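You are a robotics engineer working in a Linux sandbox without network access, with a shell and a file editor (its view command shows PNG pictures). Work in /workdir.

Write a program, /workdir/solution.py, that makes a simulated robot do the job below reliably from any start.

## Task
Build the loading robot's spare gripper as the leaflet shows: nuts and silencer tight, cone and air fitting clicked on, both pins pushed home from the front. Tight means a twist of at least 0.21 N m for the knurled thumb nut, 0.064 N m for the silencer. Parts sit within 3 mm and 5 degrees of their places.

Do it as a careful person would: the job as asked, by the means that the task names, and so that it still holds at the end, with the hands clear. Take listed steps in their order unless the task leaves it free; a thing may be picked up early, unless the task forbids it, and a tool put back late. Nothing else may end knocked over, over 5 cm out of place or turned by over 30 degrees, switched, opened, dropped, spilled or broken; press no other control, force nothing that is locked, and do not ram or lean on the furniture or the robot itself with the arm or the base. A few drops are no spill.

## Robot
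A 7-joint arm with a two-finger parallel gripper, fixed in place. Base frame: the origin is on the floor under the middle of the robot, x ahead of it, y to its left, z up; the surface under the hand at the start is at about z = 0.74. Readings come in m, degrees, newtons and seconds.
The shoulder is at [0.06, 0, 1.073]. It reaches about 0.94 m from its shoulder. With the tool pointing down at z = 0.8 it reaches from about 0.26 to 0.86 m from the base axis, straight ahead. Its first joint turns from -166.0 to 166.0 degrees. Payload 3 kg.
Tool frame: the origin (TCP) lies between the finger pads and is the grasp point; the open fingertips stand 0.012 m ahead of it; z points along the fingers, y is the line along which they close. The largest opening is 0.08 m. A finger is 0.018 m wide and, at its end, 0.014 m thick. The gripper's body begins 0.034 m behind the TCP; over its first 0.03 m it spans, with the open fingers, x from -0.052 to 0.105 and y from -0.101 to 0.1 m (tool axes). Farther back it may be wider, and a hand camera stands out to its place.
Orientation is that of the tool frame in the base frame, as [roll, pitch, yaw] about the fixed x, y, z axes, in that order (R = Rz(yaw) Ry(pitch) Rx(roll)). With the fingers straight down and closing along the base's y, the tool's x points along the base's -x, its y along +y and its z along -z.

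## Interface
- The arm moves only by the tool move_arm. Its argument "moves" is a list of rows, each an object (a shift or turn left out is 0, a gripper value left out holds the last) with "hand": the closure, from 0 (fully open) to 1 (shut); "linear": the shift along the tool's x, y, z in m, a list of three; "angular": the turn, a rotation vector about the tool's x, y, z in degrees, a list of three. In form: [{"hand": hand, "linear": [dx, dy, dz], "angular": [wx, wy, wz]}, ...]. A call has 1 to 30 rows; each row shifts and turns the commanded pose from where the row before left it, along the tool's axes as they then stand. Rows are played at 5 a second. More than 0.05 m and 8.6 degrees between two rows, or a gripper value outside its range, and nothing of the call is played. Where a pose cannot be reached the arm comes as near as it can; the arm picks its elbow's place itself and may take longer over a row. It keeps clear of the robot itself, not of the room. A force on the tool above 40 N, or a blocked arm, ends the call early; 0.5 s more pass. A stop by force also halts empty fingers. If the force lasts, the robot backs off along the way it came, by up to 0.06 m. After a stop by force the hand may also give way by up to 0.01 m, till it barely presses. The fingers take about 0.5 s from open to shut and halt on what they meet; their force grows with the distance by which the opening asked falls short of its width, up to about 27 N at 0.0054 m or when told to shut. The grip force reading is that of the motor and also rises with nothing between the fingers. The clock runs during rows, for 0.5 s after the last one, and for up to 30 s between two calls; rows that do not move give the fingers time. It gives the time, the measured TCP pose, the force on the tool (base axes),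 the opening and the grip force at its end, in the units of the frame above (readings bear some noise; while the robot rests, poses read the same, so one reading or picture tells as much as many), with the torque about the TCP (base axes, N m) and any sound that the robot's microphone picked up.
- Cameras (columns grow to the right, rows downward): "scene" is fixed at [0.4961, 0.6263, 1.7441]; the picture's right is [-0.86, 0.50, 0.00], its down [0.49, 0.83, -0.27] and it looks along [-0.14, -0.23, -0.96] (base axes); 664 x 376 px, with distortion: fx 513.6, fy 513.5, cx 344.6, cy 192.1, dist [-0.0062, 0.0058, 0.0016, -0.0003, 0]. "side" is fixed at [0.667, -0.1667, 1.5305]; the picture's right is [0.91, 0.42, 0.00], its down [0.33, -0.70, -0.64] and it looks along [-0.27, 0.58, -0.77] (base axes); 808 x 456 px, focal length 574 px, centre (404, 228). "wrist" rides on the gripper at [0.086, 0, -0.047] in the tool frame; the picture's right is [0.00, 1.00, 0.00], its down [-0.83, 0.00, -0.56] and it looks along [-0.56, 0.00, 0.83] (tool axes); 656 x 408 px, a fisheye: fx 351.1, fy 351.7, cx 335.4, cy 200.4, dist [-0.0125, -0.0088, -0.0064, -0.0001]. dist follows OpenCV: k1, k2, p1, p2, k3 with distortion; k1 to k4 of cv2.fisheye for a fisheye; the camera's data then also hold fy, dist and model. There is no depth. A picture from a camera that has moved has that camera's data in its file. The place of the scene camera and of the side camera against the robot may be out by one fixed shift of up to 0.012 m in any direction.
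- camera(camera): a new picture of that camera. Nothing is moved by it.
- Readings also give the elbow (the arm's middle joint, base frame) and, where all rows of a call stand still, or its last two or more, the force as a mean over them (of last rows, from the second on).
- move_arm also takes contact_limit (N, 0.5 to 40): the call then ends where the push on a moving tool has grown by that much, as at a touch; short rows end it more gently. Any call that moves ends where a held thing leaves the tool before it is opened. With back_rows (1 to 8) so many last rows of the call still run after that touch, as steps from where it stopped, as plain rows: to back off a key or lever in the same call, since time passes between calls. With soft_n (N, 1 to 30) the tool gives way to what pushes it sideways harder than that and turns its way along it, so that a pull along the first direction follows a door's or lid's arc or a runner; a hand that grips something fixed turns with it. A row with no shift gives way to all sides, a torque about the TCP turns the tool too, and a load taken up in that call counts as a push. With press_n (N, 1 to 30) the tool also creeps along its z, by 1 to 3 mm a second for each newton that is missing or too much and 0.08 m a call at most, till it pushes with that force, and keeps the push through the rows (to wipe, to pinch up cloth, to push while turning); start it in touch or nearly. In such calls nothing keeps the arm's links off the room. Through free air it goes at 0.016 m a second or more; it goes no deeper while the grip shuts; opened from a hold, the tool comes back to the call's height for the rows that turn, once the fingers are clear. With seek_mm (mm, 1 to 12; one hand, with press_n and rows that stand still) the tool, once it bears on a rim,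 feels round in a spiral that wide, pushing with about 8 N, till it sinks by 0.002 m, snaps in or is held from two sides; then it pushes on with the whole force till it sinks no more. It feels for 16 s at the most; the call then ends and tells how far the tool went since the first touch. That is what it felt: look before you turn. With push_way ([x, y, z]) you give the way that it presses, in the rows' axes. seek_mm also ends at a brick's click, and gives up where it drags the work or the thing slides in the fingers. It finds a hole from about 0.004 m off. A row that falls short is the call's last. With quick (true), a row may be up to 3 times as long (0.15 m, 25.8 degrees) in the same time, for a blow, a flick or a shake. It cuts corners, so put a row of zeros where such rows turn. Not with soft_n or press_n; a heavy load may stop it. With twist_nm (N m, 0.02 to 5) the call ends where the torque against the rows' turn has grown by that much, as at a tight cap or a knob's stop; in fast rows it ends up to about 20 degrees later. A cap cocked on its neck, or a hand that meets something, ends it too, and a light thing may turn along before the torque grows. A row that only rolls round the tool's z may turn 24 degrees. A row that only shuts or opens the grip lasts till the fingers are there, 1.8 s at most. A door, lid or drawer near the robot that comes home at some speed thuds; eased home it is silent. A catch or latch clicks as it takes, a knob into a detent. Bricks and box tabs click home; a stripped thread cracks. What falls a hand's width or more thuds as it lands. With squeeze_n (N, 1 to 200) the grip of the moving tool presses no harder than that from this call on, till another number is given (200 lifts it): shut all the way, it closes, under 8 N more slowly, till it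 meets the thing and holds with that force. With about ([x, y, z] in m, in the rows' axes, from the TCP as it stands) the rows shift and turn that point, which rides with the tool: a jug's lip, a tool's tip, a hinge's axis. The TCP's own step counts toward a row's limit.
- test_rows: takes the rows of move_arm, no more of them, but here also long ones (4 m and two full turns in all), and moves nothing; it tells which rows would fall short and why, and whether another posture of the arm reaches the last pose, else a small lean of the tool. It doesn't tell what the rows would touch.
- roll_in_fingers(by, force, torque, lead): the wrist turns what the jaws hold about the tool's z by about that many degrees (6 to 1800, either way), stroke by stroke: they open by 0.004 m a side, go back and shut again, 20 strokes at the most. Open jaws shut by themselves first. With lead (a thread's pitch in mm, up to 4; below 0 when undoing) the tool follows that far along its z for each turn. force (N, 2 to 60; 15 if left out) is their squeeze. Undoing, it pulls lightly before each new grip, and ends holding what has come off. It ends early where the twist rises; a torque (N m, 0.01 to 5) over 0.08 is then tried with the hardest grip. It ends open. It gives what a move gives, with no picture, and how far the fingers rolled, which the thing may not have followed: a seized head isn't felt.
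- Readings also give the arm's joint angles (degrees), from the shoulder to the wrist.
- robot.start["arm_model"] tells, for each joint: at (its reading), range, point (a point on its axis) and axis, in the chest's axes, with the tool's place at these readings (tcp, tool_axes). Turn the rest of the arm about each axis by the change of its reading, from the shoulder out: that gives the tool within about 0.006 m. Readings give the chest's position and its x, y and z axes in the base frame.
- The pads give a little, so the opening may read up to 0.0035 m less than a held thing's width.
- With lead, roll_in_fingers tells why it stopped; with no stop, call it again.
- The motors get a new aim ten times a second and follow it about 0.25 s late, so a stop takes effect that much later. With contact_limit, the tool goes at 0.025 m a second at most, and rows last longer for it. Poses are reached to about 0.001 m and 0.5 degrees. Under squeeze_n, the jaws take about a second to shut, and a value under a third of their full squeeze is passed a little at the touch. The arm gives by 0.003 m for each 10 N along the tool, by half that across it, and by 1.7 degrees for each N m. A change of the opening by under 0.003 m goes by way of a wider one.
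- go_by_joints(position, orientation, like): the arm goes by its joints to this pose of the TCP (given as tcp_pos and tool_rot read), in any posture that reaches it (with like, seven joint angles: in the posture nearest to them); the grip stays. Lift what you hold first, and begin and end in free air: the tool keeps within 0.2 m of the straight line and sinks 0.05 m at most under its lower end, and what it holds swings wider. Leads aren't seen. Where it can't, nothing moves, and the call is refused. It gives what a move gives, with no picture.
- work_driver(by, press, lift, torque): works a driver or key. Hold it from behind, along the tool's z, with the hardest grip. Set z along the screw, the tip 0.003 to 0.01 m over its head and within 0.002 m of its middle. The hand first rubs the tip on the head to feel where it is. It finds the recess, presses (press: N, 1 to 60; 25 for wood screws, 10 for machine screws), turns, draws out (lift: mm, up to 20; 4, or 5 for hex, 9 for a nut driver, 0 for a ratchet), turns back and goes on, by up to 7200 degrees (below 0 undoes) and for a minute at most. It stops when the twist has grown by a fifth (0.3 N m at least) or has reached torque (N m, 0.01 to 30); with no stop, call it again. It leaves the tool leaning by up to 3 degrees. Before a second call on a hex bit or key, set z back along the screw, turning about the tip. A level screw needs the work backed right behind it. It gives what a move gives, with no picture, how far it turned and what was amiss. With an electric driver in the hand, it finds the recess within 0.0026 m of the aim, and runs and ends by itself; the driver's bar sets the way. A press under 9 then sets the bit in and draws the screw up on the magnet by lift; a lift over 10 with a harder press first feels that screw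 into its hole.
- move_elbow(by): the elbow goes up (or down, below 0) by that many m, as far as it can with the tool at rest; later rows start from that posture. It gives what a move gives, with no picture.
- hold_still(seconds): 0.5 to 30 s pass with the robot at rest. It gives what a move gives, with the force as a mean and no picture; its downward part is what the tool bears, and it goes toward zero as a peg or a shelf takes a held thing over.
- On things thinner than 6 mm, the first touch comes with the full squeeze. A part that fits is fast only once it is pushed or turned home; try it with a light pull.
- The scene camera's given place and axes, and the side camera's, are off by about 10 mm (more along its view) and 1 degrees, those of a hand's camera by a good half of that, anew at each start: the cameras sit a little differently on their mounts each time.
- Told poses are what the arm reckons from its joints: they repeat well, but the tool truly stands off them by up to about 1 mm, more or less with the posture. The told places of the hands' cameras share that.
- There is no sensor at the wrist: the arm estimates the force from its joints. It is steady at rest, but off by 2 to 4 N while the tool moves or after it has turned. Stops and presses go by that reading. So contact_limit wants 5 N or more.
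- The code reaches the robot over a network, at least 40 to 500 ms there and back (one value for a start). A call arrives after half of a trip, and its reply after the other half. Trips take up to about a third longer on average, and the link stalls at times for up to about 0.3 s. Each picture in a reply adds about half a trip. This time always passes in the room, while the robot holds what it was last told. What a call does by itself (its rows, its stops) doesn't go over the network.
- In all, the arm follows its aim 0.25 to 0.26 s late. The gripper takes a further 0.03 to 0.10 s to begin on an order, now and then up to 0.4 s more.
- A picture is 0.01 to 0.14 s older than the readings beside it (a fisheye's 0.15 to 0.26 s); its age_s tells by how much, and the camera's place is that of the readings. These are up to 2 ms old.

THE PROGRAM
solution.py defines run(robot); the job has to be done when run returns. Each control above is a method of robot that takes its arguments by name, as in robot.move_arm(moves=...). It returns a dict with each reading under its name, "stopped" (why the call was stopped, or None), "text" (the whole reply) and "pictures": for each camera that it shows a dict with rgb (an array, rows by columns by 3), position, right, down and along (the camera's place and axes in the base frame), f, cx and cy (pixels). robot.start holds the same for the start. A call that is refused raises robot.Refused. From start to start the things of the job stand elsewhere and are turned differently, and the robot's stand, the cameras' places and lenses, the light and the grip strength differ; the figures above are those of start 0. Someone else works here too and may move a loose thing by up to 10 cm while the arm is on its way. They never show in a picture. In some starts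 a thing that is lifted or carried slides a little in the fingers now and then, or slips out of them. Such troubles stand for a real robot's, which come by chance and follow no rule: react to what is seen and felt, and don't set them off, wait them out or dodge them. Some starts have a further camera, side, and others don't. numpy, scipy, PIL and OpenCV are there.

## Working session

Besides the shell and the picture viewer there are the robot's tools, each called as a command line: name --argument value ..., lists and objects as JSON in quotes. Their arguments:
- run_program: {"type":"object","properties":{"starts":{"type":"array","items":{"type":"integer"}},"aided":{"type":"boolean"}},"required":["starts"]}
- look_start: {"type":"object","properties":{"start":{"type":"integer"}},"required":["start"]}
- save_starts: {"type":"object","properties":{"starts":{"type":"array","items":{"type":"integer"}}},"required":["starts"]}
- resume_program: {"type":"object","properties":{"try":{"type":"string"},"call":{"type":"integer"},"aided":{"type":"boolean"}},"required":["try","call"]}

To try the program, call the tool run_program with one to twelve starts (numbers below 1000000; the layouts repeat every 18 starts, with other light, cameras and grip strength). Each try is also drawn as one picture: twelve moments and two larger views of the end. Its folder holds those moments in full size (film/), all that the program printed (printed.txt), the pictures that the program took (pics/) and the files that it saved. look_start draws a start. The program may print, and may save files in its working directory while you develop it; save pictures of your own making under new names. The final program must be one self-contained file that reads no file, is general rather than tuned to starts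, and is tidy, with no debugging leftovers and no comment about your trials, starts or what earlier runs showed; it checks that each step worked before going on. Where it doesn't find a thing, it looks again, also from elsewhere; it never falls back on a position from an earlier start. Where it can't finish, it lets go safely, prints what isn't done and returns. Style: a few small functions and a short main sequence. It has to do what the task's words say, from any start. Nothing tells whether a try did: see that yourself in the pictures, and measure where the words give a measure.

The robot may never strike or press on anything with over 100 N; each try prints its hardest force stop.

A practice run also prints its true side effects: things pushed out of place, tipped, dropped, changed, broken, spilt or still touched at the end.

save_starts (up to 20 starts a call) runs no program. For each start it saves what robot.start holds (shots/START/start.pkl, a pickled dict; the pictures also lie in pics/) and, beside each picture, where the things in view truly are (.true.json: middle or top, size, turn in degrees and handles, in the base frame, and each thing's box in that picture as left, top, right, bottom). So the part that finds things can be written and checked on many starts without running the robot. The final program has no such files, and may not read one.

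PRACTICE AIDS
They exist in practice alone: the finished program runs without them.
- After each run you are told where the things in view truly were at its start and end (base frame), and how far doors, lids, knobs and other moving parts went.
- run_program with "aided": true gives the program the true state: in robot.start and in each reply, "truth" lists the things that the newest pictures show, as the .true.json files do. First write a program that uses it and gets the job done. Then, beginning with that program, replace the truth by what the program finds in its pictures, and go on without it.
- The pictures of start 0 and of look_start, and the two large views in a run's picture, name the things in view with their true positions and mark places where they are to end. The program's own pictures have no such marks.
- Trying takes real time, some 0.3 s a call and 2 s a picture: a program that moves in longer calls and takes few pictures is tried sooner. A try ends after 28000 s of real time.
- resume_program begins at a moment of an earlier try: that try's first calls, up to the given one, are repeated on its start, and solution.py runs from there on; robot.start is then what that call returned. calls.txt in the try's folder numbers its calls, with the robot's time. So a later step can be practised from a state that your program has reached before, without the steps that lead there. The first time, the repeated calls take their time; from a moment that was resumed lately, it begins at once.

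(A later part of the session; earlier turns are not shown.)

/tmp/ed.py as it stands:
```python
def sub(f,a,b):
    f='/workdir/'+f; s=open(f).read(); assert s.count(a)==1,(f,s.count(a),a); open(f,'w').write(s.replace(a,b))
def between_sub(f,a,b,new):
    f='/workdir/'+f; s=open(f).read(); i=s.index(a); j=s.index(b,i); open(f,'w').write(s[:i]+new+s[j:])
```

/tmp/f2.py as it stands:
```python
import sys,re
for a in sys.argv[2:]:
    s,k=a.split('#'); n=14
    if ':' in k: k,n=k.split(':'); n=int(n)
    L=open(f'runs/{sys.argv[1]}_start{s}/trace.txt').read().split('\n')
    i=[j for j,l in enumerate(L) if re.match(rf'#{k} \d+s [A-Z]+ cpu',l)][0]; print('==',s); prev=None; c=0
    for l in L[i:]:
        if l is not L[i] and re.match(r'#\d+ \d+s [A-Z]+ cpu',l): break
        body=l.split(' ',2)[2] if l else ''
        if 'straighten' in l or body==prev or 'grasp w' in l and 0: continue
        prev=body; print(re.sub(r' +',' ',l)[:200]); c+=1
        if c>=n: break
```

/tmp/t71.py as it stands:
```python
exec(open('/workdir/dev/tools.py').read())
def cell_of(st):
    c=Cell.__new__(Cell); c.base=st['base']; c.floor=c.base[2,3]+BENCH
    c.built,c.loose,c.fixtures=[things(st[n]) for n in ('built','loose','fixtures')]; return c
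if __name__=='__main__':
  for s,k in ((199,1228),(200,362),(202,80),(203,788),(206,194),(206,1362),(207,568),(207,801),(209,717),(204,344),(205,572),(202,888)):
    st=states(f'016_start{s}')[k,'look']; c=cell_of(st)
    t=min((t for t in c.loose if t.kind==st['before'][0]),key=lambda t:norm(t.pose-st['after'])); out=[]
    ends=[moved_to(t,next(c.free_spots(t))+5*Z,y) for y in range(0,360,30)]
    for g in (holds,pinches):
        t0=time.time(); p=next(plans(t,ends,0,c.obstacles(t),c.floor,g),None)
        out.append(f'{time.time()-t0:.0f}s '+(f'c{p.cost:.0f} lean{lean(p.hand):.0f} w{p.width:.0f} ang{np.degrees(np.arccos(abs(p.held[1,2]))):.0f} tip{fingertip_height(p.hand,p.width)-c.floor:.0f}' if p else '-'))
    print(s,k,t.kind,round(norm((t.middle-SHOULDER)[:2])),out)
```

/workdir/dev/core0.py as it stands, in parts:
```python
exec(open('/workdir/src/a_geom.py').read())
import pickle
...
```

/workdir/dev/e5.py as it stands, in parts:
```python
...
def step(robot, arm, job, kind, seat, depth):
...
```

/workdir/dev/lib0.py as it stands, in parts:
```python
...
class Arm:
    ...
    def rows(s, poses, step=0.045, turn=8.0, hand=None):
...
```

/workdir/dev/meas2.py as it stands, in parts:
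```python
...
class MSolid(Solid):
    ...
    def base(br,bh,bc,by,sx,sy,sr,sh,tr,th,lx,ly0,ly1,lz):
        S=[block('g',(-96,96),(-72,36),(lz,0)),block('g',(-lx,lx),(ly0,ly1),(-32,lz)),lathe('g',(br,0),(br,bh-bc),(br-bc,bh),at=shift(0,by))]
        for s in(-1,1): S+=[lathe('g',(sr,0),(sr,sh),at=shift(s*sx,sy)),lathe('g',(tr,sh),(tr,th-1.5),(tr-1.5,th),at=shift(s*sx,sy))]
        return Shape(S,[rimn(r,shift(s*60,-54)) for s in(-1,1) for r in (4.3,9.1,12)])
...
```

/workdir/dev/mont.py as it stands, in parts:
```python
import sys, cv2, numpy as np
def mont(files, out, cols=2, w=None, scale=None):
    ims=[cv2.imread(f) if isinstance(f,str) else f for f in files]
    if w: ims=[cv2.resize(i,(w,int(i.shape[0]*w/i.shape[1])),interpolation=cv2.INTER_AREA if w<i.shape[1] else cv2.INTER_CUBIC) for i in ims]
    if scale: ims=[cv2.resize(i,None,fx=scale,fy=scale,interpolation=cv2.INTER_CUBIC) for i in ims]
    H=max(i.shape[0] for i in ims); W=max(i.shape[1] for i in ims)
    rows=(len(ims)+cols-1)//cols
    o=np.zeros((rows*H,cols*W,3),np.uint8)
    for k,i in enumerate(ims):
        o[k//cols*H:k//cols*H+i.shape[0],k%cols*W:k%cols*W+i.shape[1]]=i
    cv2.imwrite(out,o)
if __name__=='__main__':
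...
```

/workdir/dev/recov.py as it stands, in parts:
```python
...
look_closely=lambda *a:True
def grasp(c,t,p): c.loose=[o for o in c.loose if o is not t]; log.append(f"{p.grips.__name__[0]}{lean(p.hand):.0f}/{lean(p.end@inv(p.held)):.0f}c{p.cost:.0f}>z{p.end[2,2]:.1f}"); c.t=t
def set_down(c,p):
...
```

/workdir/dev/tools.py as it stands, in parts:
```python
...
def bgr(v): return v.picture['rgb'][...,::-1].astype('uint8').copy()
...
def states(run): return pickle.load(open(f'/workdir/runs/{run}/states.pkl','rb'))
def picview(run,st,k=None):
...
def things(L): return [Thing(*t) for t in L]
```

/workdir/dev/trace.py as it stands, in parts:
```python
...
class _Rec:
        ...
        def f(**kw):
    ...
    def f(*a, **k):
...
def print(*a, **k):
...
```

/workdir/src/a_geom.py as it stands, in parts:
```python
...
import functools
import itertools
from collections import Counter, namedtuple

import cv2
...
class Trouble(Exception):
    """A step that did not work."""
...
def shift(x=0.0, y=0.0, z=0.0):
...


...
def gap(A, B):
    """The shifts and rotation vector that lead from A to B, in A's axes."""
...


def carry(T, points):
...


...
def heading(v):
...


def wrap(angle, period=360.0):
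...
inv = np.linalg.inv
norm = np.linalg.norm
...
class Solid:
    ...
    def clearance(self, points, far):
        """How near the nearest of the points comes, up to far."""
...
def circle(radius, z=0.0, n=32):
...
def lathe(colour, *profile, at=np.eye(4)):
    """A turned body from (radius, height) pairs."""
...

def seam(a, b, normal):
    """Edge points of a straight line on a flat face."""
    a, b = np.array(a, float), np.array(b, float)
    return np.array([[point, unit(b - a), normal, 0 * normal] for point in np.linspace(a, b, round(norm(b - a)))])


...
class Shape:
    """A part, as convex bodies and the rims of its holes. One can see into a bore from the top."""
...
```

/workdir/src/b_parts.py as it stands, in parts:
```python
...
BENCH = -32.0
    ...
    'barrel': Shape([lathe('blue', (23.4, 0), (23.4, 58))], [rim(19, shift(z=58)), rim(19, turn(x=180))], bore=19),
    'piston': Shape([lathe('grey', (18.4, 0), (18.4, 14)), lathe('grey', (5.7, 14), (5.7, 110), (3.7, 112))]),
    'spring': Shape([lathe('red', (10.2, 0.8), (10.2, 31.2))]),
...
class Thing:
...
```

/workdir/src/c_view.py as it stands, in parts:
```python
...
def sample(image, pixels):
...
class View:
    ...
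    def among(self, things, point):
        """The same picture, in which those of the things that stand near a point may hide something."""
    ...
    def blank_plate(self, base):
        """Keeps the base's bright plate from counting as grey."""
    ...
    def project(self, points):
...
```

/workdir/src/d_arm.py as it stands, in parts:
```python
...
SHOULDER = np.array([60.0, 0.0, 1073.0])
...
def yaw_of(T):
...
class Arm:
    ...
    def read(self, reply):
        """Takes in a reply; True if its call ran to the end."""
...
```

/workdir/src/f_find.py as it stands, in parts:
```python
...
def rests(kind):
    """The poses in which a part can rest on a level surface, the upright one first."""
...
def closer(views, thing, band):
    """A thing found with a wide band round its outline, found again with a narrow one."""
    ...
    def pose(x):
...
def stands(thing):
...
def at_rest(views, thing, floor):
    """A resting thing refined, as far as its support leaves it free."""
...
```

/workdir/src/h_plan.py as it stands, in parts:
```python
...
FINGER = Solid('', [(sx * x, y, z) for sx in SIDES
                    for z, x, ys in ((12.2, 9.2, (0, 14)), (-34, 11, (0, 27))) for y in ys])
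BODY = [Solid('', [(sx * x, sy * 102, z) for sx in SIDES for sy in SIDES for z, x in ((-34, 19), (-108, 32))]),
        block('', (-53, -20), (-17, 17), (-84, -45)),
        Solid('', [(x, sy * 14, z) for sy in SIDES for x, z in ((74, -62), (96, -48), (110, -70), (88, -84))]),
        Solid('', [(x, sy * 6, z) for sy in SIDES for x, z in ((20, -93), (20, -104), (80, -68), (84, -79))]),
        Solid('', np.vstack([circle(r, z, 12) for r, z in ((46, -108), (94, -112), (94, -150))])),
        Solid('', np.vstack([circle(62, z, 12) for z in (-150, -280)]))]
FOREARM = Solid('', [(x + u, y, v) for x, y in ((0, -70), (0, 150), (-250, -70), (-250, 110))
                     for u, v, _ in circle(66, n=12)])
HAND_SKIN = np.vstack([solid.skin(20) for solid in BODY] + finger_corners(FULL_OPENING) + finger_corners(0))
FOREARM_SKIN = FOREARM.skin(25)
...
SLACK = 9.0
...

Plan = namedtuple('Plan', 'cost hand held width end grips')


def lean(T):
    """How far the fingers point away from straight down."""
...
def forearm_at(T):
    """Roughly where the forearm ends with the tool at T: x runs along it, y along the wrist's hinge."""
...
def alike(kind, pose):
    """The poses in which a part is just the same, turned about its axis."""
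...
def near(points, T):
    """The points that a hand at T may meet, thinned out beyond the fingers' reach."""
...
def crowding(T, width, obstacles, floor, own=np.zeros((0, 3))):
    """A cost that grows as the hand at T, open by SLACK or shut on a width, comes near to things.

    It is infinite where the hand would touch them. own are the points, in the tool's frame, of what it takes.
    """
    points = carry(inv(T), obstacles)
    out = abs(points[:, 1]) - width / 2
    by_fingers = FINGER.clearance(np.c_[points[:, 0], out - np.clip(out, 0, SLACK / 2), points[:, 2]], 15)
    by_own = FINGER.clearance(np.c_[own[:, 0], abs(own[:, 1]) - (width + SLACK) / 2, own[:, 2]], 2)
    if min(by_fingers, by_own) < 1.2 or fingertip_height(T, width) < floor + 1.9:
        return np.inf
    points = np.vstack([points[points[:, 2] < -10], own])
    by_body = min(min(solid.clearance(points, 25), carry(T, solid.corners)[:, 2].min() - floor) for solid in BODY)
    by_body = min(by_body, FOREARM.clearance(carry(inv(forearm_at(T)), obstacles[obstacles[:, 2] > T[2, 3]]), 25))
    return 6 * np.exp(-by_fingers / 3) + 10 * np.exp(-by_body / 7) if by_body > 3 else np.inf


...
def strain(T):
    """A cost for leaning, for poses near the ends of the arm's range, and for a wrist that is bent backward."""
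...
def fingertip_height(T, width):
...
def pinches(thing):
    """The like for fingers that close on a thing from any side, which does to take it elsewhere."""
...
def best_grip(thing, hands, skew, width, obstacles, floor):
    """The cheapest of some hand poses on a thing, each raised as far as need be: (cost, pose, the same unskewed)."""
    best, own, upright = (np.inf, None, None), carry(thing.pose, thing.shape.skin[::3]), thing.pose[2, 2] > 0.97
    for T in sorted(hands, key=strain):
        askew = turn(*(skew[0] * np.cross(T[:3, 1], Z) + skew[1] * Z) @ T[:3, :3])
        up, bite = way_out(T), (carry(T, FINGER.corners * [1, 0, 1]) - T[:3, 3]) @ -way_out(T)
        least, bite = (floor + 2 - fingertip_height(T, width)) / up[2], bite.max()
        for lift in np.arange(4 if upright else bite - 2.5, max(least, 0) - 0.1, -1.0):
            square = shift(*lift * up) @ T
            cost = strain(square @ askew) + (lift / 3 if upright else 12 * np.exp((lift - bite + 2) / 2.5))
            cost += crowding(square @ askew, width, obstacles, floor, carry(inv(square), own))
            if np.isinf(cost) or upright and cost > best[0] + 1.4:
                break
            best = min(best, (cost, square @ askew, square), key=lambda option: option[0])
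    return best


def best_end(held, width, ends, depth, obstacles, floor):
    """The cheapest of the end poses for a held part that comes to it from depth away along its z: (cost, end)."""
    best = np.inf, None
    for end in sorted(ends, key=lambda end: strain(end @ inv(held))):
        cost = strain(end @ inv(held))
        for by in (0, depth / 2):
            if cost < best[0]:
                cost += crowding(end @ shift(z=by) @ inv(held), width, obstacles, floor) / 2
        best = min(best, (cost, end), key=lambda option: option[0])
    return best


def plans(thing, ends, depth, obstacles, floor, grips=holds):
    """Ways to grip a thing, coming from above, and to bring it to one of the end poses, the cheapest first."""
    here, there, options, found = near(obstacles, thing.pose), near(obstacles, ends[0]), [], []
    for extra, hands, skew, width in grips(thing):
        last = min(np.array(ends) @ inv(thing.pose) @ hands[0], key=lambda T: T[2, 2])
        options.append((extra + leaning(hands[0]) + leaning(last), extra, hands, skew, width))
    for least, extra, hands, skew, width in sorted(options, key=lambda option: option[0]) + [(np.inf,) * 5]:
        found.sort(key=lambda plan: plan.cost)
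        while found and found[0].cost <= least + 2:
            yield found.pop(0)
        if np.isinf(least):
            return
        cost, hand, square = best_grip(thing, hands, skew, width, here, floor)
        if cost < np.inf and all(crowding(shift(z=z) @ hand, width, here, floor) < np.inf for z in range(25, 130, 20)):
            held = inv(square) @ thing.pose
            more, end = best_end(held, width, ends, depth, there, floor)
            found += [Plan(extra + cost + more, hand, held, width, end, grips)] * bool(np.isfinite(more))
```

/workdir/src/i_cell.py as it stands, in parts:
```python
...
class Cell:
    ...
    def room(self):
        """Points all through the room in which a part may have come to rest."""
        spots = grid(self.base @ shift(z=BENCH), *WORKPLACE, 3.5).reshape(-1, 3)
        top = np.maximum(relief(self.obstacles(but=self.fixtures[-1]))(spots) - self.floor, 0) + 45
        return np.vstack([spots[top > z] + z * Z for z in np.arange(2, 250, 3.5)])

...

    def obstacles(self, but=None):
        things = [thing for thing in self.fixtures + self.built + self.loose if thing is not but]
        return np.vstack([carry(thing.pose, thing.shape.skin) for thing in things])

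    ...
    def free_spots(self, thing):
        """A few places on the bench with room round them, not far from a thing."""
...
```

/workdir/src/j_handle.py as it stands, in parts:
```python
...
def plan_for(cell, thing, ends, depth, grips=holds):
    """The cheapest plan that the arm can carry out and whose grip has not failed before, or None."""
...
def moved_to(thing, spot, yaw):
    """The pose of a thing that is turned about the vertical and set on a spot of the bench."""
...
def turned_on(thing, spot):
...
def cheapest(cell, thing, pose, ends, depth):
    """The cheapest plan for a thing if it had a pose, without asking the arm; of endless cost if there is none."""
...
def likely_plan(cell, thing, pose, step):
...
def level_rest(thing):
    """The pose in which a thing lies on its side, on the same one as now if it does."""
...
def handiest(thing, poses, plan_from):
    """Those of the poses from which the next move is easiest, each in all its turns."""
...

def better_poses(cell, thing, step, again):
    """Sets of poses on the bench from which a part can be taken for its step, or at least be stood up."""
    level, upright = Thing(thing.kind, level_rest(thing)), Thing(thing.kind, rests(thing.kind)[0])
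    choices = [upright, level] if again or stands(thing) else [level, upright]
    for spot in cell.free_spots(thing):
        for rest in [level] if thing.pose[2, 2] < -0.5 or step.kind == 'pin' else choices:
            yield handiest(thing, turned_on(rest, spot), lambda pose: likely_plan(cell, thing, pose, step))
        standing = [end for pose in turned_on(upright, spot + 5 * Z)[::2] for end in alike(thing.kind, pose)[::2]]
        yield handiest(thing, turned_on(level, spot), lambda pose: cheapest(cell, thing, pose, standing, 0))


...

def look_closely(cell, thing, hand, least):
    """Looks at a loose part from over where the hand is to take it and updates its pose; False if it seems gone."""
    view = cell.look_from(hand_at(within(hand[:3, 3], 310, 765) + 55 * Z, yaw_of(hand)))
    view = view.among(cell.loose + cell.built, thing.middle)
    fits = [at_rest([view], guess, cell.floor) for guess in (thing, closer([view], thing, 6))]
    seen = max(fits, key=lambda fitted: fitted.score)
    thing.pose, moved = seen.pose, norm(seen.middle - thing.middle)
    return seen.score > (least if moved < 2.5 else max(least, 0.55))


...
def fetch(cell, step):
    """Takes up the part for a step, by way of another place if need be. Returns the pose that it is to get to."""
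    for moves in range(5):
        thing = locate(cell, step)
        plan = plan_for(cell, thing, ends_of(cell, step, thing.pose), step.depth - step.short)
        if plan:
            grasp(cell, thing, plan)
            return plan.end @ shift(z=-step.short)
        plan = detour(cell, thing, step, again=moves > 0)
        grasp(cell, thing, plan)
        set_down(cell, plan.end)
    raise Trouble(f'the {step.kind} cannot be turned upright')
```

View /tmp/a.png

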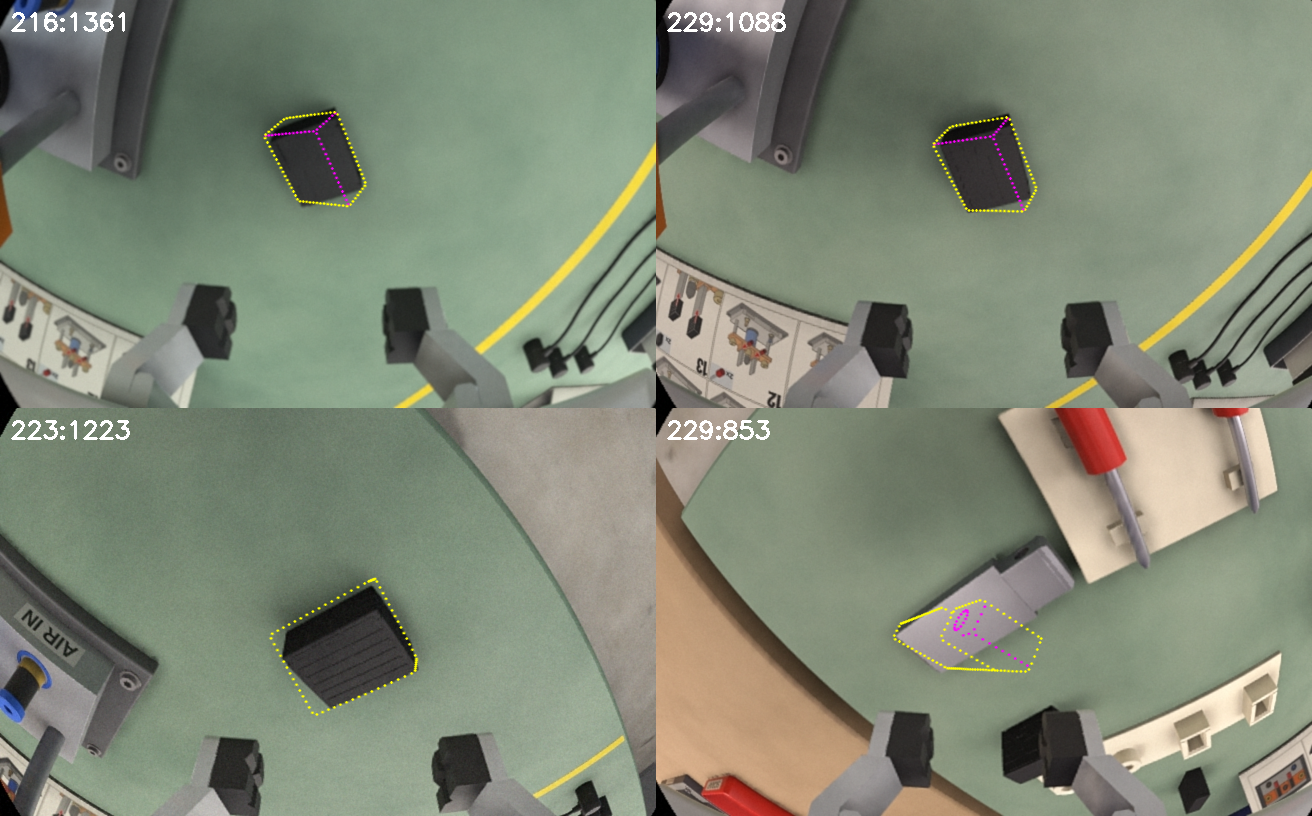

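```bash
cd /workdir; cat > /tmp/t80.py <<'P'
exec(open('/workdir/dev/tools.py').read())
ims=[]
for run,k in (('018_start213',719),('018_start225',394),('018_start213',780),('018_start220',419)):
    st=states(run)[k,'look']; v=picview(run,st); T=st['after']; eye=carry(inv(T),v.pose[:3,3]); a=np.arctan2(eye[1],eye[0])
    zs=np.arange(-3,18,.5); P=np.array([[(18.4*np.cos(a+d),18.4*np.sin(a+d),z) for d in np.linspace(-.6,.6,9)] for z in zs])
    g=sample(v.picture['rgb'].astype(np.float32),v.project(carry(T,P))).mean((1,2)); print(run,k,' '.join(f'{z:.1f}:{x:.0f}' for z,x in zip(zs,g)))
    c=v.project(carry(T,[0,0,15])).astype(int); im=bgr(v)[max(c[1]-60,0):c[1]+60,max(c[0]-60,0):c[0]+60]; ims.append(cv2.resize(im,(360,360),interpolation=cv2.INTER_CUBIC))
cv2.imwrite('/tmp/a.png',np.hstack(ims))
P
python3 /tmp/t80.py; cat /tmp/r3.txt
```

```text
018_start213 719 -3.0:67 -2.5:67 -2.0:67 -1.5:66 -1.0:66 -0.5:65 0.0:65 0.5:65 1.0:65 1.5:65 2.0:65 2.5:65 3.0:65 3.5:65 4.0:64 4.5:62 5.0:61 5.5:57 6.0:53 6.5:47 7.0:42 7.5:36 8.0:32 8.5:29 9.0:29 9.5:31 10.0:34 10.5:39 11.0:46 11.5:52 12.0:58 12.5:67 13.0:79 13.5:90 14.0:102 14.5:117 15.0:129 15.5:140 16.0:149 16.5:156 17.0:160 17.5:162
018_start225 394 -3.0:65 -2.5:64 -2.0:63 -1.5:86 -1.0:127 -0.5:132 0.0:134 0.5:134 1.0:135 1.5:135 2.0:134 2.5:134 3.0:133 3.5:132 4.0:132 4.5:130 5.0:131 5.5:130 6.0:92 6.5:32 7.0:29 7.5:30 8.0:30 8.5:29 9.0:32 9.5:87 10.0:123 10.5:121 11.0:118 11.5:119 12.0:119 12.5:118 13.0:119 13.5:110 14.0:83 14.5:69 15.0:70 15.5:73 16.0:73 16.5:73 17.0:73 17.5:73
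018_start213 780 -3.0:91 -2.5:90 -2.0:89 -1.5:88 -1.0:88 -0.5:99 0.0:118 0.5:128 1.0:131 1.5:133 2.0:136 2.5:137 3.0:138 3.5:137 4.0:138 4.5:139 5.0:140 5.5:140 6.0:120 6.5:75 7.0:40 7.5:34 8.0:35 8.5:33 9.0:42 9.5:85 10.0:130 10.5:146 11.0:146 11.5:144 12.0:143 12.5:145 13.0:147 13.5:141 14.0:120 14.5:93 15.0:81 15.5:83 16.0:84 16.5:86 17.0:88 17.5:89
018_start220 419 -3.0:78 -2.5:78 -2.0:78 -1.5:78 -1.0:78 -0.5:78 0.0:78 0.5:78 1.0:78 1.5:78 2.0:79 2.5:79 3.0:79 3.5:79 4.0:77 4.5:75 5.0:72 5.5:67 6.0:62 6.5:56 7.0:49 7.5:42 8.0:36 8.5:31 9.0:30 9.5:31 10.0:36 10.5:42 11.0:50 11.5:59 12.0:67 12.5:77 13.0:88 13.5:100 14.0:112 14.5:126 15.0:139 15.5:148 16.0:156 16.5:163 17.0:168 17.5:170
0 cone [-222   67] z0.0 r727 h0/2c1>z0.0 h35/55c14>z1.0 ok 9s
1 pad [-11 111] z0.0 r585 h35/55c16>z1.0 ok 3s
```

View /tmp/a.png

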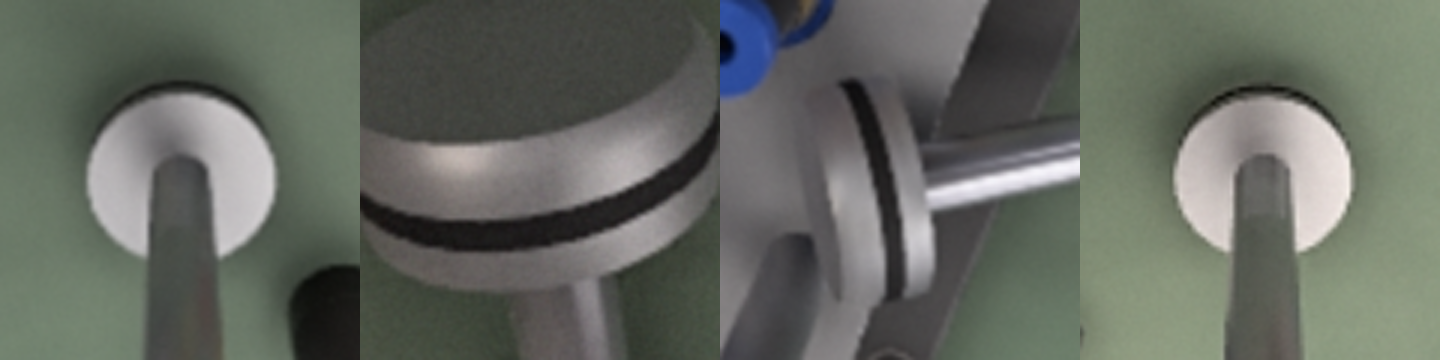

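```bash
cd /workdir; python3 - <<'P'
exec(open('/tmp/ed.py').read())
sub('src/a_geom.py','''def seam(a, b, normal):''','''def girdle(radius, z):
    """Edge points of a line round a turned body."""
    out = circle(1.0)
    return np.stack([out * radius + z * Z, np.cross(Z, out), out, 0 * out], 1)


def seam(a, b, normal):''')
sub('src/b_parts.py',"""    'piston': Shape([lathe('grey', (18.4, 0), (18.4, 14)), lathe('grey', (5.7, 14), (5.7, 110), (3.7, 112))]),""",
"""    'piston': Shape([lathe('grey', (16.5, 0), (18.4, 2), (18.4, 14)), lathe('grey', (5.7, 14), (5.7, 110), (3.7, 112))],
                    [girdle(18.4, z) for z in (6.2, 9.4)]),""")
P
cat > /tmp/t81.py <<'P'
exec(open('/workdir/dev/tools.py').read())
for run,k in (('018_start213',719),('018_start225',394),('018_start213',780),('018_start213',824),('018_start213',868),('018_start220',419),('018_start220',474),('015_start125',261),('015_start125',289)):
    st=states(run)[k,'look']; v=picview(run,st); v.blank_plate(st['base']); t=Thing(*st['before']); floor=st['base'][2,3]+BENCH
    v=v.among(things(st['built']),t.middle)
    F=[at_rest([v],g,floor) for g in (t,closer([v],t,6))]
    print(run,k,t.kind,[(round(float(f.score),2),(f.middle-t.middle).round(1).tolist()) for f in F])
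P
python3 /tmp/t81.py; cat /tmp/r3.txt; ps aux | grep recov | head -3
```

```text
018_start213 719 piston [(0.81, [-0.2, 0.1, -0.0]), (0.8, [-0.2, 0.1, -0.0])]
018_start225 394 piston [(0.77, [-0.3, 0.4, 0.0]), (0.77, [-0.3, 0.4, 0.0])]
018_start213 780 piston [(0.41, [-0.3, -0.4, 1.8]), (0.22, [-10.9, 0.8, 1.8])]
018_start213 824 piston [(0.4, [-0.0, -0.9, 0.8]), (0.4, [0.0, -0.9, 0.8])]
018_start213 868 piston [(0.45, [-0.1, -1.3, 1.2]), (0.39, [-10.3, 0.9, 1.2])]
018_start220 419 piston [(0.82, [0.2, 0.4, -0.1]), (0.83, [0.1, 0.3, -0.1])]
018_start220 474 piston [(0.27, [0.6, 1.6, 0.0]), (0.26, [0.2, 1.7, 0.0])]
015_start125 261 piston [(0.59, [-1.1, 0.2, -0.0]), (0.59, [-1.1, 0.2, -0.0])]
015_start125 289 piston [(0.51, [0.9, 0.4, 0.1]), (0.44, [0.4, 0.9, 0.1])]
0 cone [-222   67] z0.0 r727 h0/2c1>z0.0 h35/55c14>z1.0 ok 9s
1 pad [-11 111] z0.0 r585 h35/55c16>z1.0 ok 3s
agent     9773  0.0  0.0   7696  3248 ?        S    09:30   0:00 timeout 3000 python3 dev/recov.py 3 60 cone pad pin jaw nut bush fitting silencer
agent     9882  0.0  0.0   4320  2648 ?        S    09:31   0:00 grep recov
```

```bash
cd /workdir; export OMP_NUM_THREADS=1; cat > /tmp/t82.py <<'P'
exec(open('/workdir/dev/tools.py').read())
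import cProfile,pstats
exec(open('/tmp/t71.py').read().split("if __name__")[0].split('\n',1)[1])
S=states('018_start216'); ks=[k for k in S if k[1]=='look' and S[k]['before'][0]=='cone']; print(ks)
st=S[ks[1]]; c=cell_of(st); t=[t for t in c.loose if t.kind=='cone'][0]; print(carry(inv(c.base),t.middle),(inv(c.base)@t.pose)[:3,2],norm((t.middle-SHOULDER)[:2]),gap(c.base,c.fixtures[-1].pose))
ends=[moved_to(t,next(c.free_spots(t))+5*Z,y) for y in range(0,360,30)]
pr=cProfile.Profile(); pr.enable()
for g in (holds,pinches):
    t0=time.time(); p=next(plans(t,ends,0,c.obstacles(t),c.floor,g),None); print(g.__name__,p and p.cost,time.time()-t0)
pr.disable(); pstats.Stats(pr).sort_stats('cumtime').print_stats(14)
print(ks[1])
P
python3 /tmp/t82.py 2>&1 | cut -c1-150 | grep -v "^$"; python3 /tmp/f2.py 018 '216#781:12' | cut -c1-180
```

```text
[(783, 'look'), (809, 'look'), (815, 'look'), (821, 'look'), (829, 'look'), (837, 'look'), (843, 'look'), (851, 'look'), (857, 'look'), (863, 'look')]
[  3.24 130.67 -20.06] [-0.83  0.56  0.  ] 653.403206763029 [ 26.54 247.76 -31.87  -0.01   0.01  -0.47]
holds None 0.2576911449432373
pinches None 1.1172189712524414
         1035131 function calls (1025051 primitive calls) in 1.375 seconds
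   Ordered by: cumulative time
   List reduced from 111 to 14 due to restriction <14>
   ncalls  tottime  percall  cumtime  percall filename:lineno(function)
        2    0.001    0.000    1.373    0.687 {built-in method builtins.next}
        2    0.006    0.003    1.373    0.686 /workdir/src/h_plan.py:171(plans)
      652    0.020    0.000    1.263    0.002 /workdir/src/h_plan.py:142(best_grip)
      652    0.028    0.000    0.726    0.001 /workdir/src/h_plan.py:71(crowding)
     1654    0.189    0.000    0.522    0.000 /workdir/src/a_geom.py:114(clearance)
     1304    0.014    0.000    0.435    0.000 /workdir/src/h_plan.py:92(strain)
    19277    0.315    0.000    0.315    0.000 {method 'reduce' of 'numpy.ufunc' objects}
     1354    0.023    0.000    0.280    0.000 /workdir/src/h_plan.py:47(forearm_at)
22620/12840    0.009    0.000    0.228    0.000 {built-in method builtins.sorted}
     1654    0.001    0.000    0.223    0.000 {method 'all' of 'numpy.ndarray' objects}
2566/2266    0.003    0.000    0.126    0.000 {built-in method builtins.min}
(809, 'look')
== 216
#781 1170s CONE cpu 71
#783 1174s look True [0.94, 0.94] moved [ 0.3 -1.2 0. 0. 0. -0.6] err [-0.7 -1.6 -0.1] tilt 0
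#784 1174s plan holds cone[-230, 94, -18] 0.87 c1.9 lean 0/0 roll -21/-26 w24 at [-0. 0. 15.]
#791 1184s grasp w 23.8 off [ 0.1 -0.2 -0.5 -0. 0. -0.3] F [ 0.8 -0.9 -1.2] g 29.2
#793 1189s ! ['heard: thud']
#794 1190s DROP row 10 of 14 [ 0. -0. 168.]
#795 1191s >> Trying again: the cone slipped out of the fingers.
#797 1193s inspect None [(0.9, 0.17), (9.0, 0.19), (12.3, 0.18)] err [ -4.3 -131. 148.3] tilt 90
#799 1196s inspect -0.2 [(-0.2, 0.74), (4.2, 0.4), (8.4, 0.36)] err [-1.6 -0.2 0.2] tilt 0
#807 1207s stock 3 ['cone[3, 131, -20]z0.0 0.77 err [-1.5 -0.2 0.1] tilt 90'] missing {} []
#809 1210s look True [0.72, 0.68] moved [-0.1 0. -0.4 -0.2 -0.3 -0. ] err [-1. -0.3 0.1] tilt 90
#809 1210s plan holds cone[3, 131, -20]z0.0 0.77 None
```

```bash
cd /workdir; export OMP_NUM_THREADS=1; cat > /tmp/t83.py <<'P'
exec(open('/workdir/dev/tools.py').read())
exec(open('/tmp/t71.py').read().split("if __name__")[0].split('\n',1)[1])
st=states('018_start216')[809,'look']; c=cell_of(st); t=[t for t in c.loose if t.kind=='cone'][0]
print([(o.kind,carry(inv(c.base),o.middle).round().tolist()) for o in c.loose]); print('robot at',carry(inv(c.base),SHOULDER))
O=near(c.obstacles(t),t.pose); why=Counter(); rows=[]
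for extra,hands,skew,width in pinches(t):
    T=hands[0]; T=shift(z=max(c.floor+2-fingertip_height(T,width),0))@T
    pts=carry(inv(T),O); out=abs(pts[:,1])-width/2
    bf=FINGER.clearance(np.c_[pts[:,0],out-np.clip(out,0,SLACK/2),pts[:,2]],15)
    bb=[min(s.clearance(pts,25),carry(T,s.corners)[:,2].min()-c.floor) for s in BODY]
    fa=FOREARM.clearance(carry(inv(forearm_at(T)),O[O[:,2]>T[2,3]]),25)
    rows.append((min(min(bb),fa),round(strain(T),1),round(bf),np.round(bb).tolist(),round(fa),round(lean(T)),round(wrap(yaw_of(T)-heading(c.base[:3,0])))))
for r in sorted([r for r in rows if r[1]<1e9],key=lambda r:-r[0])[:12]: print(r)
P
python3 /tmp/t83.py; cat /tmp/r3.txt
```

```text
[('pad', [-98.0, 167.0, -15.0]), ('pad', [212.0, -9.0, -15.0]), ('jaw', [22.0, 142.0, 10.0]), ('pin', [190.0, -125.0, -16.0]), ('pin', [250.0, -125.0, -15.0]), ('jaw', [206.0, 150.0, -27.0]), ('cone', [3.0, 131.0, -20.0])]
robot at [  21.37 -522.48  300.85]
(np.float64(5.856590077211646), np.float64(4.2), -2, [6.0, 8.0, 23.0, 25.0, 25.0, 25.0], 21, 30, 165)
(np.float64(5.435444535932355), np.float64(12.6), -7, [5.0, 8.0, 25.0, 25.0, 5.0, 25.0], 25, 45, 135)
(np.float64(2.0934607551090494), np.float64(4.1), -6, [2.0, 9.0, 24.0, 25.0, 25.0, 25.0], 25, 30, 150)
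(np.float64(1.4760307005770983), np.float64(4.2), -6, [1.0, 13.0, 24.0, 25.0, 25.0, 25.0], 17, 30, 165)
(np.float64(1.435347761037189), np.float64(3.5), 1, [1.0, 20.0, 15.0, 21.0, 12.0, 25.0], 9, 15, 180)
(np.float64(0.5226787522825305), np.float64(11.5), -8, [1.0, 8.0, 25.0, 25.0, 8.0, 25.0], 25, 45, 135)
(np.float64(0.4454658068136155), np.float64(5.4), -8, [4.0, 0.0, 25.0, 25.0, 6.0, 25.0], 21, 45, 165)
(np.float64(0.3825519376635995), np.float64(4.3), 0, [3.0, 15.0, 23.0, 25.0, 13.0, 25.0], 0, 30, 180)
(np.float64(0.11993148475018955), np.float64(6.1), -9, [0.0, 1.0, 25.0, 25.0, 9.0, 25.0], 25, 45, 150)
(np.float64(-1.3878983607561963), np.float64(5.4), -6, [4.0, -1.0, 25.0, 25.0, 10.0, 25.0], 25, 45, 165)
(np.float64(-2.016074880462611), np.float64(4.7), 0, [3.0, -2.0, 7.0, 15.0, 13.0, 25.0], 0, 30, 0)
(np.float64(-2.273652125162009), np.float64(4.3), -2, [3.0, 17.0, 24.0, 25.0, 13.0, 25.0], -2, 30, 180)
0 cone [-222   67] z0.0 r727 h0/2c1>z0.0 h35/55c14>z1.0 ok 9s
1 pad [-11 111] z0.0 r585 h35/55c16>z1.0 ok 3s
```

```bash
cd /workdir; sleep 120; cat /tmp/r3.txt; ps aux | grep recov | head -3 | cut -c1-90
```

```text
0 cone [-222   67] z0.0 r727 h0/2c1>z0.0 h35/55c14>z1.0 ok 9s
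1 pad [-11 111] z0.0 r585 h35/55c16>z1.0 ok 3s
agent     9773  0.0  0.0   7696  3248 ?        S    09:30   0:00 timeout 3000 python3 dev/
agent     9939  0.0  0.0   4320  2672 ?        S    09:34   0:00 grep recov
```

```bash
cd /workdir; python3 - <<'P'
exec(open('/tmp/ed.py').read())
between_sub('src/j_handle.py','def better_poses(','def look_closely(','''def better_poses(cell, thing, step, spot, again):
    """Sets of poses on a spot from which a part can be taken for its step, or at least be stood up."""
    lying, standing = [turned_on(Thing(thing.kind, rest), spot) for rest in (level_rest(thing), rests(thing.kind)[0])]
    choices = [standing, lying] if again or stands(thing) else [lying, standing]
    for poses in [lying] if thing.pose[2, 2] < -0.5 or step.kind == 'pin' else choices:
        yield handiest(thing, poses, lambda pose: likely_plan(cell, thing, pose, step))
    ends = [shift(z=5) @ end for end in alike(thing.kind, standing[0]) + standing]
    yield handiest(thing, lying, lambda pose: cheapest(cell, thing, pose, ends, 0))


def way_down(cell, thing, choices, grips=holds):
    """A plan to set a thing down in one of the first set of poses that will do, as low as the fingers allow."""
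    options = (plan_for(cell, thing, shift(z=over) @ ends, 0, grips)
               for ends in filter(len, choices) for over in (1, 5, 10))
    return next(filter(None, options), None)


def way_aside(cell, thing, grips=holds):
    return way_down(cell, thing, (turned_on(thing, spot) for spot in cell.free_spots(thing)), grips)


def in_the_way(cell, thing):
    """The loose parts without which the fingers could get at a thing."""
    for other in sorted(cell.loose, key=lambda other: norm(other.middle - thing.middle))[1:4]:
        if any(plans(thing, [shift(z=200) @ thing.pose], 0, cell.obstacles(thing, other), cell.floor, pinches)):
            yield other


def detour(cell, thing, step, moves):
    """What to move first, and how: the thing to a better pose or a freer place, or else a part out of its way."""
    aside, spot = way_aside(cell, thing), list(cell.free_spots(thing))[moves % 2]
    better = aside and way_down(cell, thing, better_poses(cell, thing, step, spot, again=moves > 0))
    plan = better or aside or way_aside(cell, thing, pinches)
    if plan:
        return thing, plan
    for other in in_the_way(cell, thing):
        plan = way_aside(cell, other)
        if plan and look_closely(cell, other, plan.hand, 0.6) and (plan := way_aside(cell, other)):
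            return other, plan
    cell.failed_grips.clear()
    raise Trouble(f'the fingers cannot get at the {thing.kind}')


''')
sub('src/j_handle.py','plan = detour(cell, thing, step, again=moves > 0)','thing, plan = detour(cell, thing, step, moves)')
sub('src/j_handle.py','for moves in range(5):','for moves in range(6):')
sub('src/i_cell.py','''    def obstacles(self, but=None):
        things = [thing for thing in self.fixtures + self.built + self.loose if thing is not but]''','''    def obstacles(self, *but):
        things = [thing for thing in self.fixtures + self.built + self.loose if thing not in but]''')
sub('src/i_cell.py','self.obstacles(but=self.fixtures[-1])','self.obstacles(self.fixtures[-1])')
P
sed -i 's/log.append(f"{p.grips.__name__\[0\]}/log.append(f"{t.kind[:3]}:{p.grips.__name__[0]}/' dev/recov.py
export OMP_NUM_THREADS=1; (timeout 570 python3 dev/recov.py 3 60 cone pad pin jaw nut bush fitting silencer > /tmp/r3.txt 2>&1 &) ; timeout 560 python3 dev/recov.py 4 60 pad cone jaw pin piston collar head spring barrel > /tmp/r4.txt 2>&1; cat /tmp/r3.txt /tmp/r4.txt
```

```text
0 cone [-222   67] z0.0 r727 con:h0/2c2>z0.0 con:h35/55c14>z1.0 ok 8s
1 pad [-11 111] z0.0 r585 pad:h35/55c16>z1.0 ok 3s
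2 pin [83 91] z-1.0 r613 pin:h10/10c14>z-1.0 pin:h45/45c19>z0.0 pin:h0/30c13>z0.0 ok 358s
3 jaw [271 -16] z0.0 r520 jaw:h30/60c18>z1.0 ok 3s
4 nut [-136 -128] z0.0 r446 nut:h10/11c10>z0.0 nut:h35/55c13>z1.0 ok 8s
5 bush [-167  -45] z-1.0 r558 bus:h55/35c40>z0.0 bus:h30/60c17>z1.0 bus:h0/0c3>z1.0 ok 64s
0 pad [223 192] z-1.0 r730 pad:h33/60c56>z0.0 pad:h30/60c15>z1.0 ok 19s
1 cone [-353   26] z0.0 r765 con:h0/2c3>z0.0 con:h30/60c14>z1.0 ok 11s
2 jaw [164 -65] z0.0 r431 jaw:h25/25c17>z0.0 jaw:h30/60c16>z1.0 ok 23s
3 pin [ 135 -120] z-1.0 r403 pin:h45/45c21>z0.0 pin:h0/45c13>z0.0 ok 136s
4 piston [-103  173] z-0.1 r778 pis:h2/6c16>z-0.1 pis:h48/50c23>z1.0 pis:h0/0c1>z1.0 ok 18s
5 collar [-298   91] z0.0 r734 col:h0/6c7>z0.0 col:h40/50c20>z1.0 col:h0/0c2>z1.0 ok 41s
6 head [  72 -178] z0.0 r358 hea:h50/40c30>z1.0 hea:h0/0c3>z1.0 ok 13s
7 spring [-271 -190] z0.0 r510 spr:h35/55c15>z1.0 ok 3s
8 barrel [-224  -21] z0.0 r640 bar:h30/60c30>z1.0 ok 1s
9 pad [84 77] z-1.0 r633 pad:h55/35c29>z0.0 pad:h45/45c16>z1.0 ok 24s
10 cone [-199  126] z-0.6 r555 con:h34/6c14>z0.0 con:h35/55c13>z1.0 ok 12s
11 jaw [-99 130] z0.0 r674 jaw:h35/55c19>z1.0 ok 3s
12 pin [44 90] z0.0 r563 pin:p30/30c22>z0.0 pin:h0/28c13>z0.0 ok 44s
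13 piston [-367   86] z-0.1 r781 pis:h3/6c17>z-0.1 pis:h48/50c23>z1.0 pis:h0/0c1>z1.0 ok 18s
14 collar [-198   13] z0.0 r631 col:p0/0c6>z0.0 col:h40/50c21>z1.0 col:h0/0c2>z1.0 ok 23s
15 head [117  57] z0.0 r563 hea:h40/50c13>z1.0 ok 0s
16 spring [-165  -45] z0.0 r533 spr:h30/60c17>z1.0 ok 2s
17 barrel [-149   78] z0.0 r577 bar:p0/0c18>z0.0 bar:h55/35c30>z1.0 ok 3s
18 pad [16 98] z0.0 r722  FAIL the fingers cannot get at the pad 57s
19 cone [-273  -81] z-0.6 r550 con:h34/6c12>z0.0 con:h30/60c15>z1.0 ok 15s
20 jaw [147  26] z0.0 r514 jaw:h30/60c27>z1.0 ok 3s
21 pin [183 -43] z0.0 r489 pin:h0/2c10>z0.0 pin:h0/30c12>z0.0 ok 78s
```

```bash
cd /workdir; python3 - <<'P'
exec(open('/tmp/ed.py').read())
sub('src/h_plan.py','''    best = np.inf, None
    for end in sorted(ends, key=lambda end: strain(end @ inv(held))):
        cost = strain(end @ inv(held))
        for by in (0, depth / 2):
            if cost < best[0]:
                cost += crowding(end @ shift(z=by) @ inv(held), width, obstacles, floor) / 2
        best = min(best, (cost, end), key=lambda option: option[0])
    return best
''','''    best, hands = (np.inf, None), np.array(ends) @ inv(held)
    for cost, end in sorted(((strain(T), T @ held) for T in hands[hands[:, 2, 2] < -0.45]), key=cost_of):
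        for by in (0, depth / 2):
            if cost < best[0]:
                cost += crowding(end @ shift(z=by) @ inv(held), width, obstacles, floor) / 2
        best = min(best, (cost, end), key=cost_of)
    return best
''')
sub('src/h_plan.py','''    points = carry(inv(T), obstacles)
    out =''','''    by_floor = carry(T, BODY_CORNERS)[:, 2].min() - floor
    if by_floor <= 3 or fingertip_height(T, width) < floor + 1.9:
        return np.inf
    points = carry(inv(T), obstacles)
    out =''')
sub('src/h_plan.py','if min(by_fingers, by_own) < 1.2 or fingertip_height(T, width) < floor + 1.9:','if min(by_fingers, by_own) < 1.2:')
sub('src/h_plan.py','''    by_body = min(min(solid.clearance(points, 25), carry(T, solid.corners)[:, 2].min() - floor) for solid in BODY)
''','''    by_body = min(by_floor, *(solid.clearance(points, 25) for solid in BODY))
''')
sub('src/h_plan.py','HAND_SKIN = np','BODY_CORNERS = np.vstack([solid.corners for solid in BODY])\nHAND_SKIN = np')
sub('src/h_plan.py',"""'cost hand held width end grips')
""","""'cost hand held width end grips')
cost_of = operator.itemgetter(0)
""")
sub('src/a_geom.py','import itertools\n','import itertools\nimport operator\n')
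s=open('src/h_plan.py').read().replace('key=lambda option: option[0]','key=cost_of').replace('key=lambda plan: plan.cost','key=cost_of'); open('src/h_plan.py','w').write(s)
P
cat > /tmp/run_pr.py <<'P'
import cProfile,pstats,sys
sys.argv=sys.argv[1:]; pr=cProfile.Profile(); pr.enable()
exec(open(sys.argv[0]).read())
pr.disable(); pstats.Stats(pr).sort_stats('cumtime').print_stats(26)
P
export OMP_NUM_THREADS=1; timeout 500 python3 /tmp/run_pr.py dev/recov.py 3 3 cone pad pin 2>&1 | cut -c1-140 | grep -v "^$"
```

```text
0 cone [-222   67] z0.0 r727 con:h0/2c2>z0.0 con:h35/55c14>z1.0 ok 11s
1 pad [-11 111] z0.0 r585 pad:h35/55c16>z1.0 ok 3s
```

```bash
cd /workdir; python3 - <<'P'
exec(open('/tmp/ed.py').read())
sub('src/h_plan.py','''    for T in sorted(hands, key=strain):
        askew =''','''    for T in itertools.takewhile(lambda T: strain(T) < best[0] + 1, sorted(hands, key=strain)):
        askew =''')
P
export OMP_NUM_THREADS=1; sed -i 's/^pr=.*//' /tmp/run_pr.py; cat > /tmp/run_pr.py <<'P'
import cProfile,pstats,sys,signal
sys.argv=sys.argv[1:]; pr=cProfile.Profile()
def h(*a): raise KeyboardInterrupt
signal.signal(signal.SIGALRM,h); signal.alarm(150); pr.enable()
try: exec(open(sys.argv[0]).read())
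except KeyboardInterrupt: pass
pr.disable(); pstats.Stats(pr).sort_stats('cumtime').print_stats(24)
P
timeout 500 python3 /tmp/run_pr.py dev/recov.py 3 3 cone pad pin 2>&1 | cut -c1-140 | grep -v "^$"
```

```text
0 cone [-222   67] z0.0 r727 con:h0/2c2>z0.0 con:h35/55c14>z1.0 ok 9s
1 pad [-11 111] z0.0 r585 pad:h35/55c16>z1.0 ok 3s
         69501041 function calls (69016833 primitive calls) in 149.901 seconds
   Ordered by: cumulative time
   List reduced from 2619 to 24 due to restriction <24>
   ncalls  tottime  percall  cumtime  percall filename:lineno(function)
    543/1    0.009    0.000  150.000  150.000 {built-in method builtins.exec}
        3    0.001    0.000  147.407   49.136 /workdir/src/j_handle.py:259(fetch)
       64    0.148    0.002  147.271    2.301 /workdir/src/h_plan.py:175(plans)
   113/89    0.002    0.000  131.510    1.478 {built-in method builtins.next}
    48888    9.651    0.000  118.932    0.002 /workdir/src/h_plan.py:73(crowding)
        2    0.000    0.000  115.592   57.796 /workdir/src/j_handle.py:96(detour)
        4    0.000    0.000  115.562   28.891 /workdir/src/j_handle.py:78(way_down)
        8    0.001    0.000  115.562   14.445 /workdir/src/j_handle.py:80(<genexpr>)
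       28    0.010    0.000   98.613    3.522 /workdir/src/j_handle.py:52(likely_plan)
       28    0.001    0.000   98.588    3.521 /workdir/src/j_handle.py:46(cheapest)
     4401    0.683    0.000   85.579    0.019 /workdir/src/h_plan.py:147(best_grip)
        4    0.000    0.000   82.665   20.666 /workdir/src/j_handle.py:68(better_poses)
        2    0.000    0.000   82.663   41.331 /workdir/src/j_handle.py:62(handiest)
       24    0.000    0.000   82.659    3.444 /workdir/src/j_handle.py:73(<lambda>)
   359586   30.365    0.000   81.847    0.000 /workdir/src/a_geom.py:115(clearance)
        9    0.000    0.000   48.723    5.414 /workdir/src/j_handle.py:25(plan_for)
       14    0.001    0.000   48.714    3.480 /workdir/src/j_handle.py:27(<genexpr>)
  2225329   47.832    0.000   47.832    0.000 {method 'reduce' of 'numpy.ufunc' objects}
   266875    0.138    0.000   45.103    0.000 /workdir/src/h_plan.py:88(<genexpr>)
     1705    0.164    0.000   39.290    0.023 /workdir/src/h_plan.py:164(best_end)
   359586    0.201    0.000   39.146    0.000 {method 'all' of 'numpy.ndarray' objects}
   103387    2.147    0.000   23.152    0.000 /workdir/src/h_plan.py:49(forearm_at)
    65262    0.821    0.000   22.828    0.000 /workdir/src/h_plan.py:97(strain)
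```

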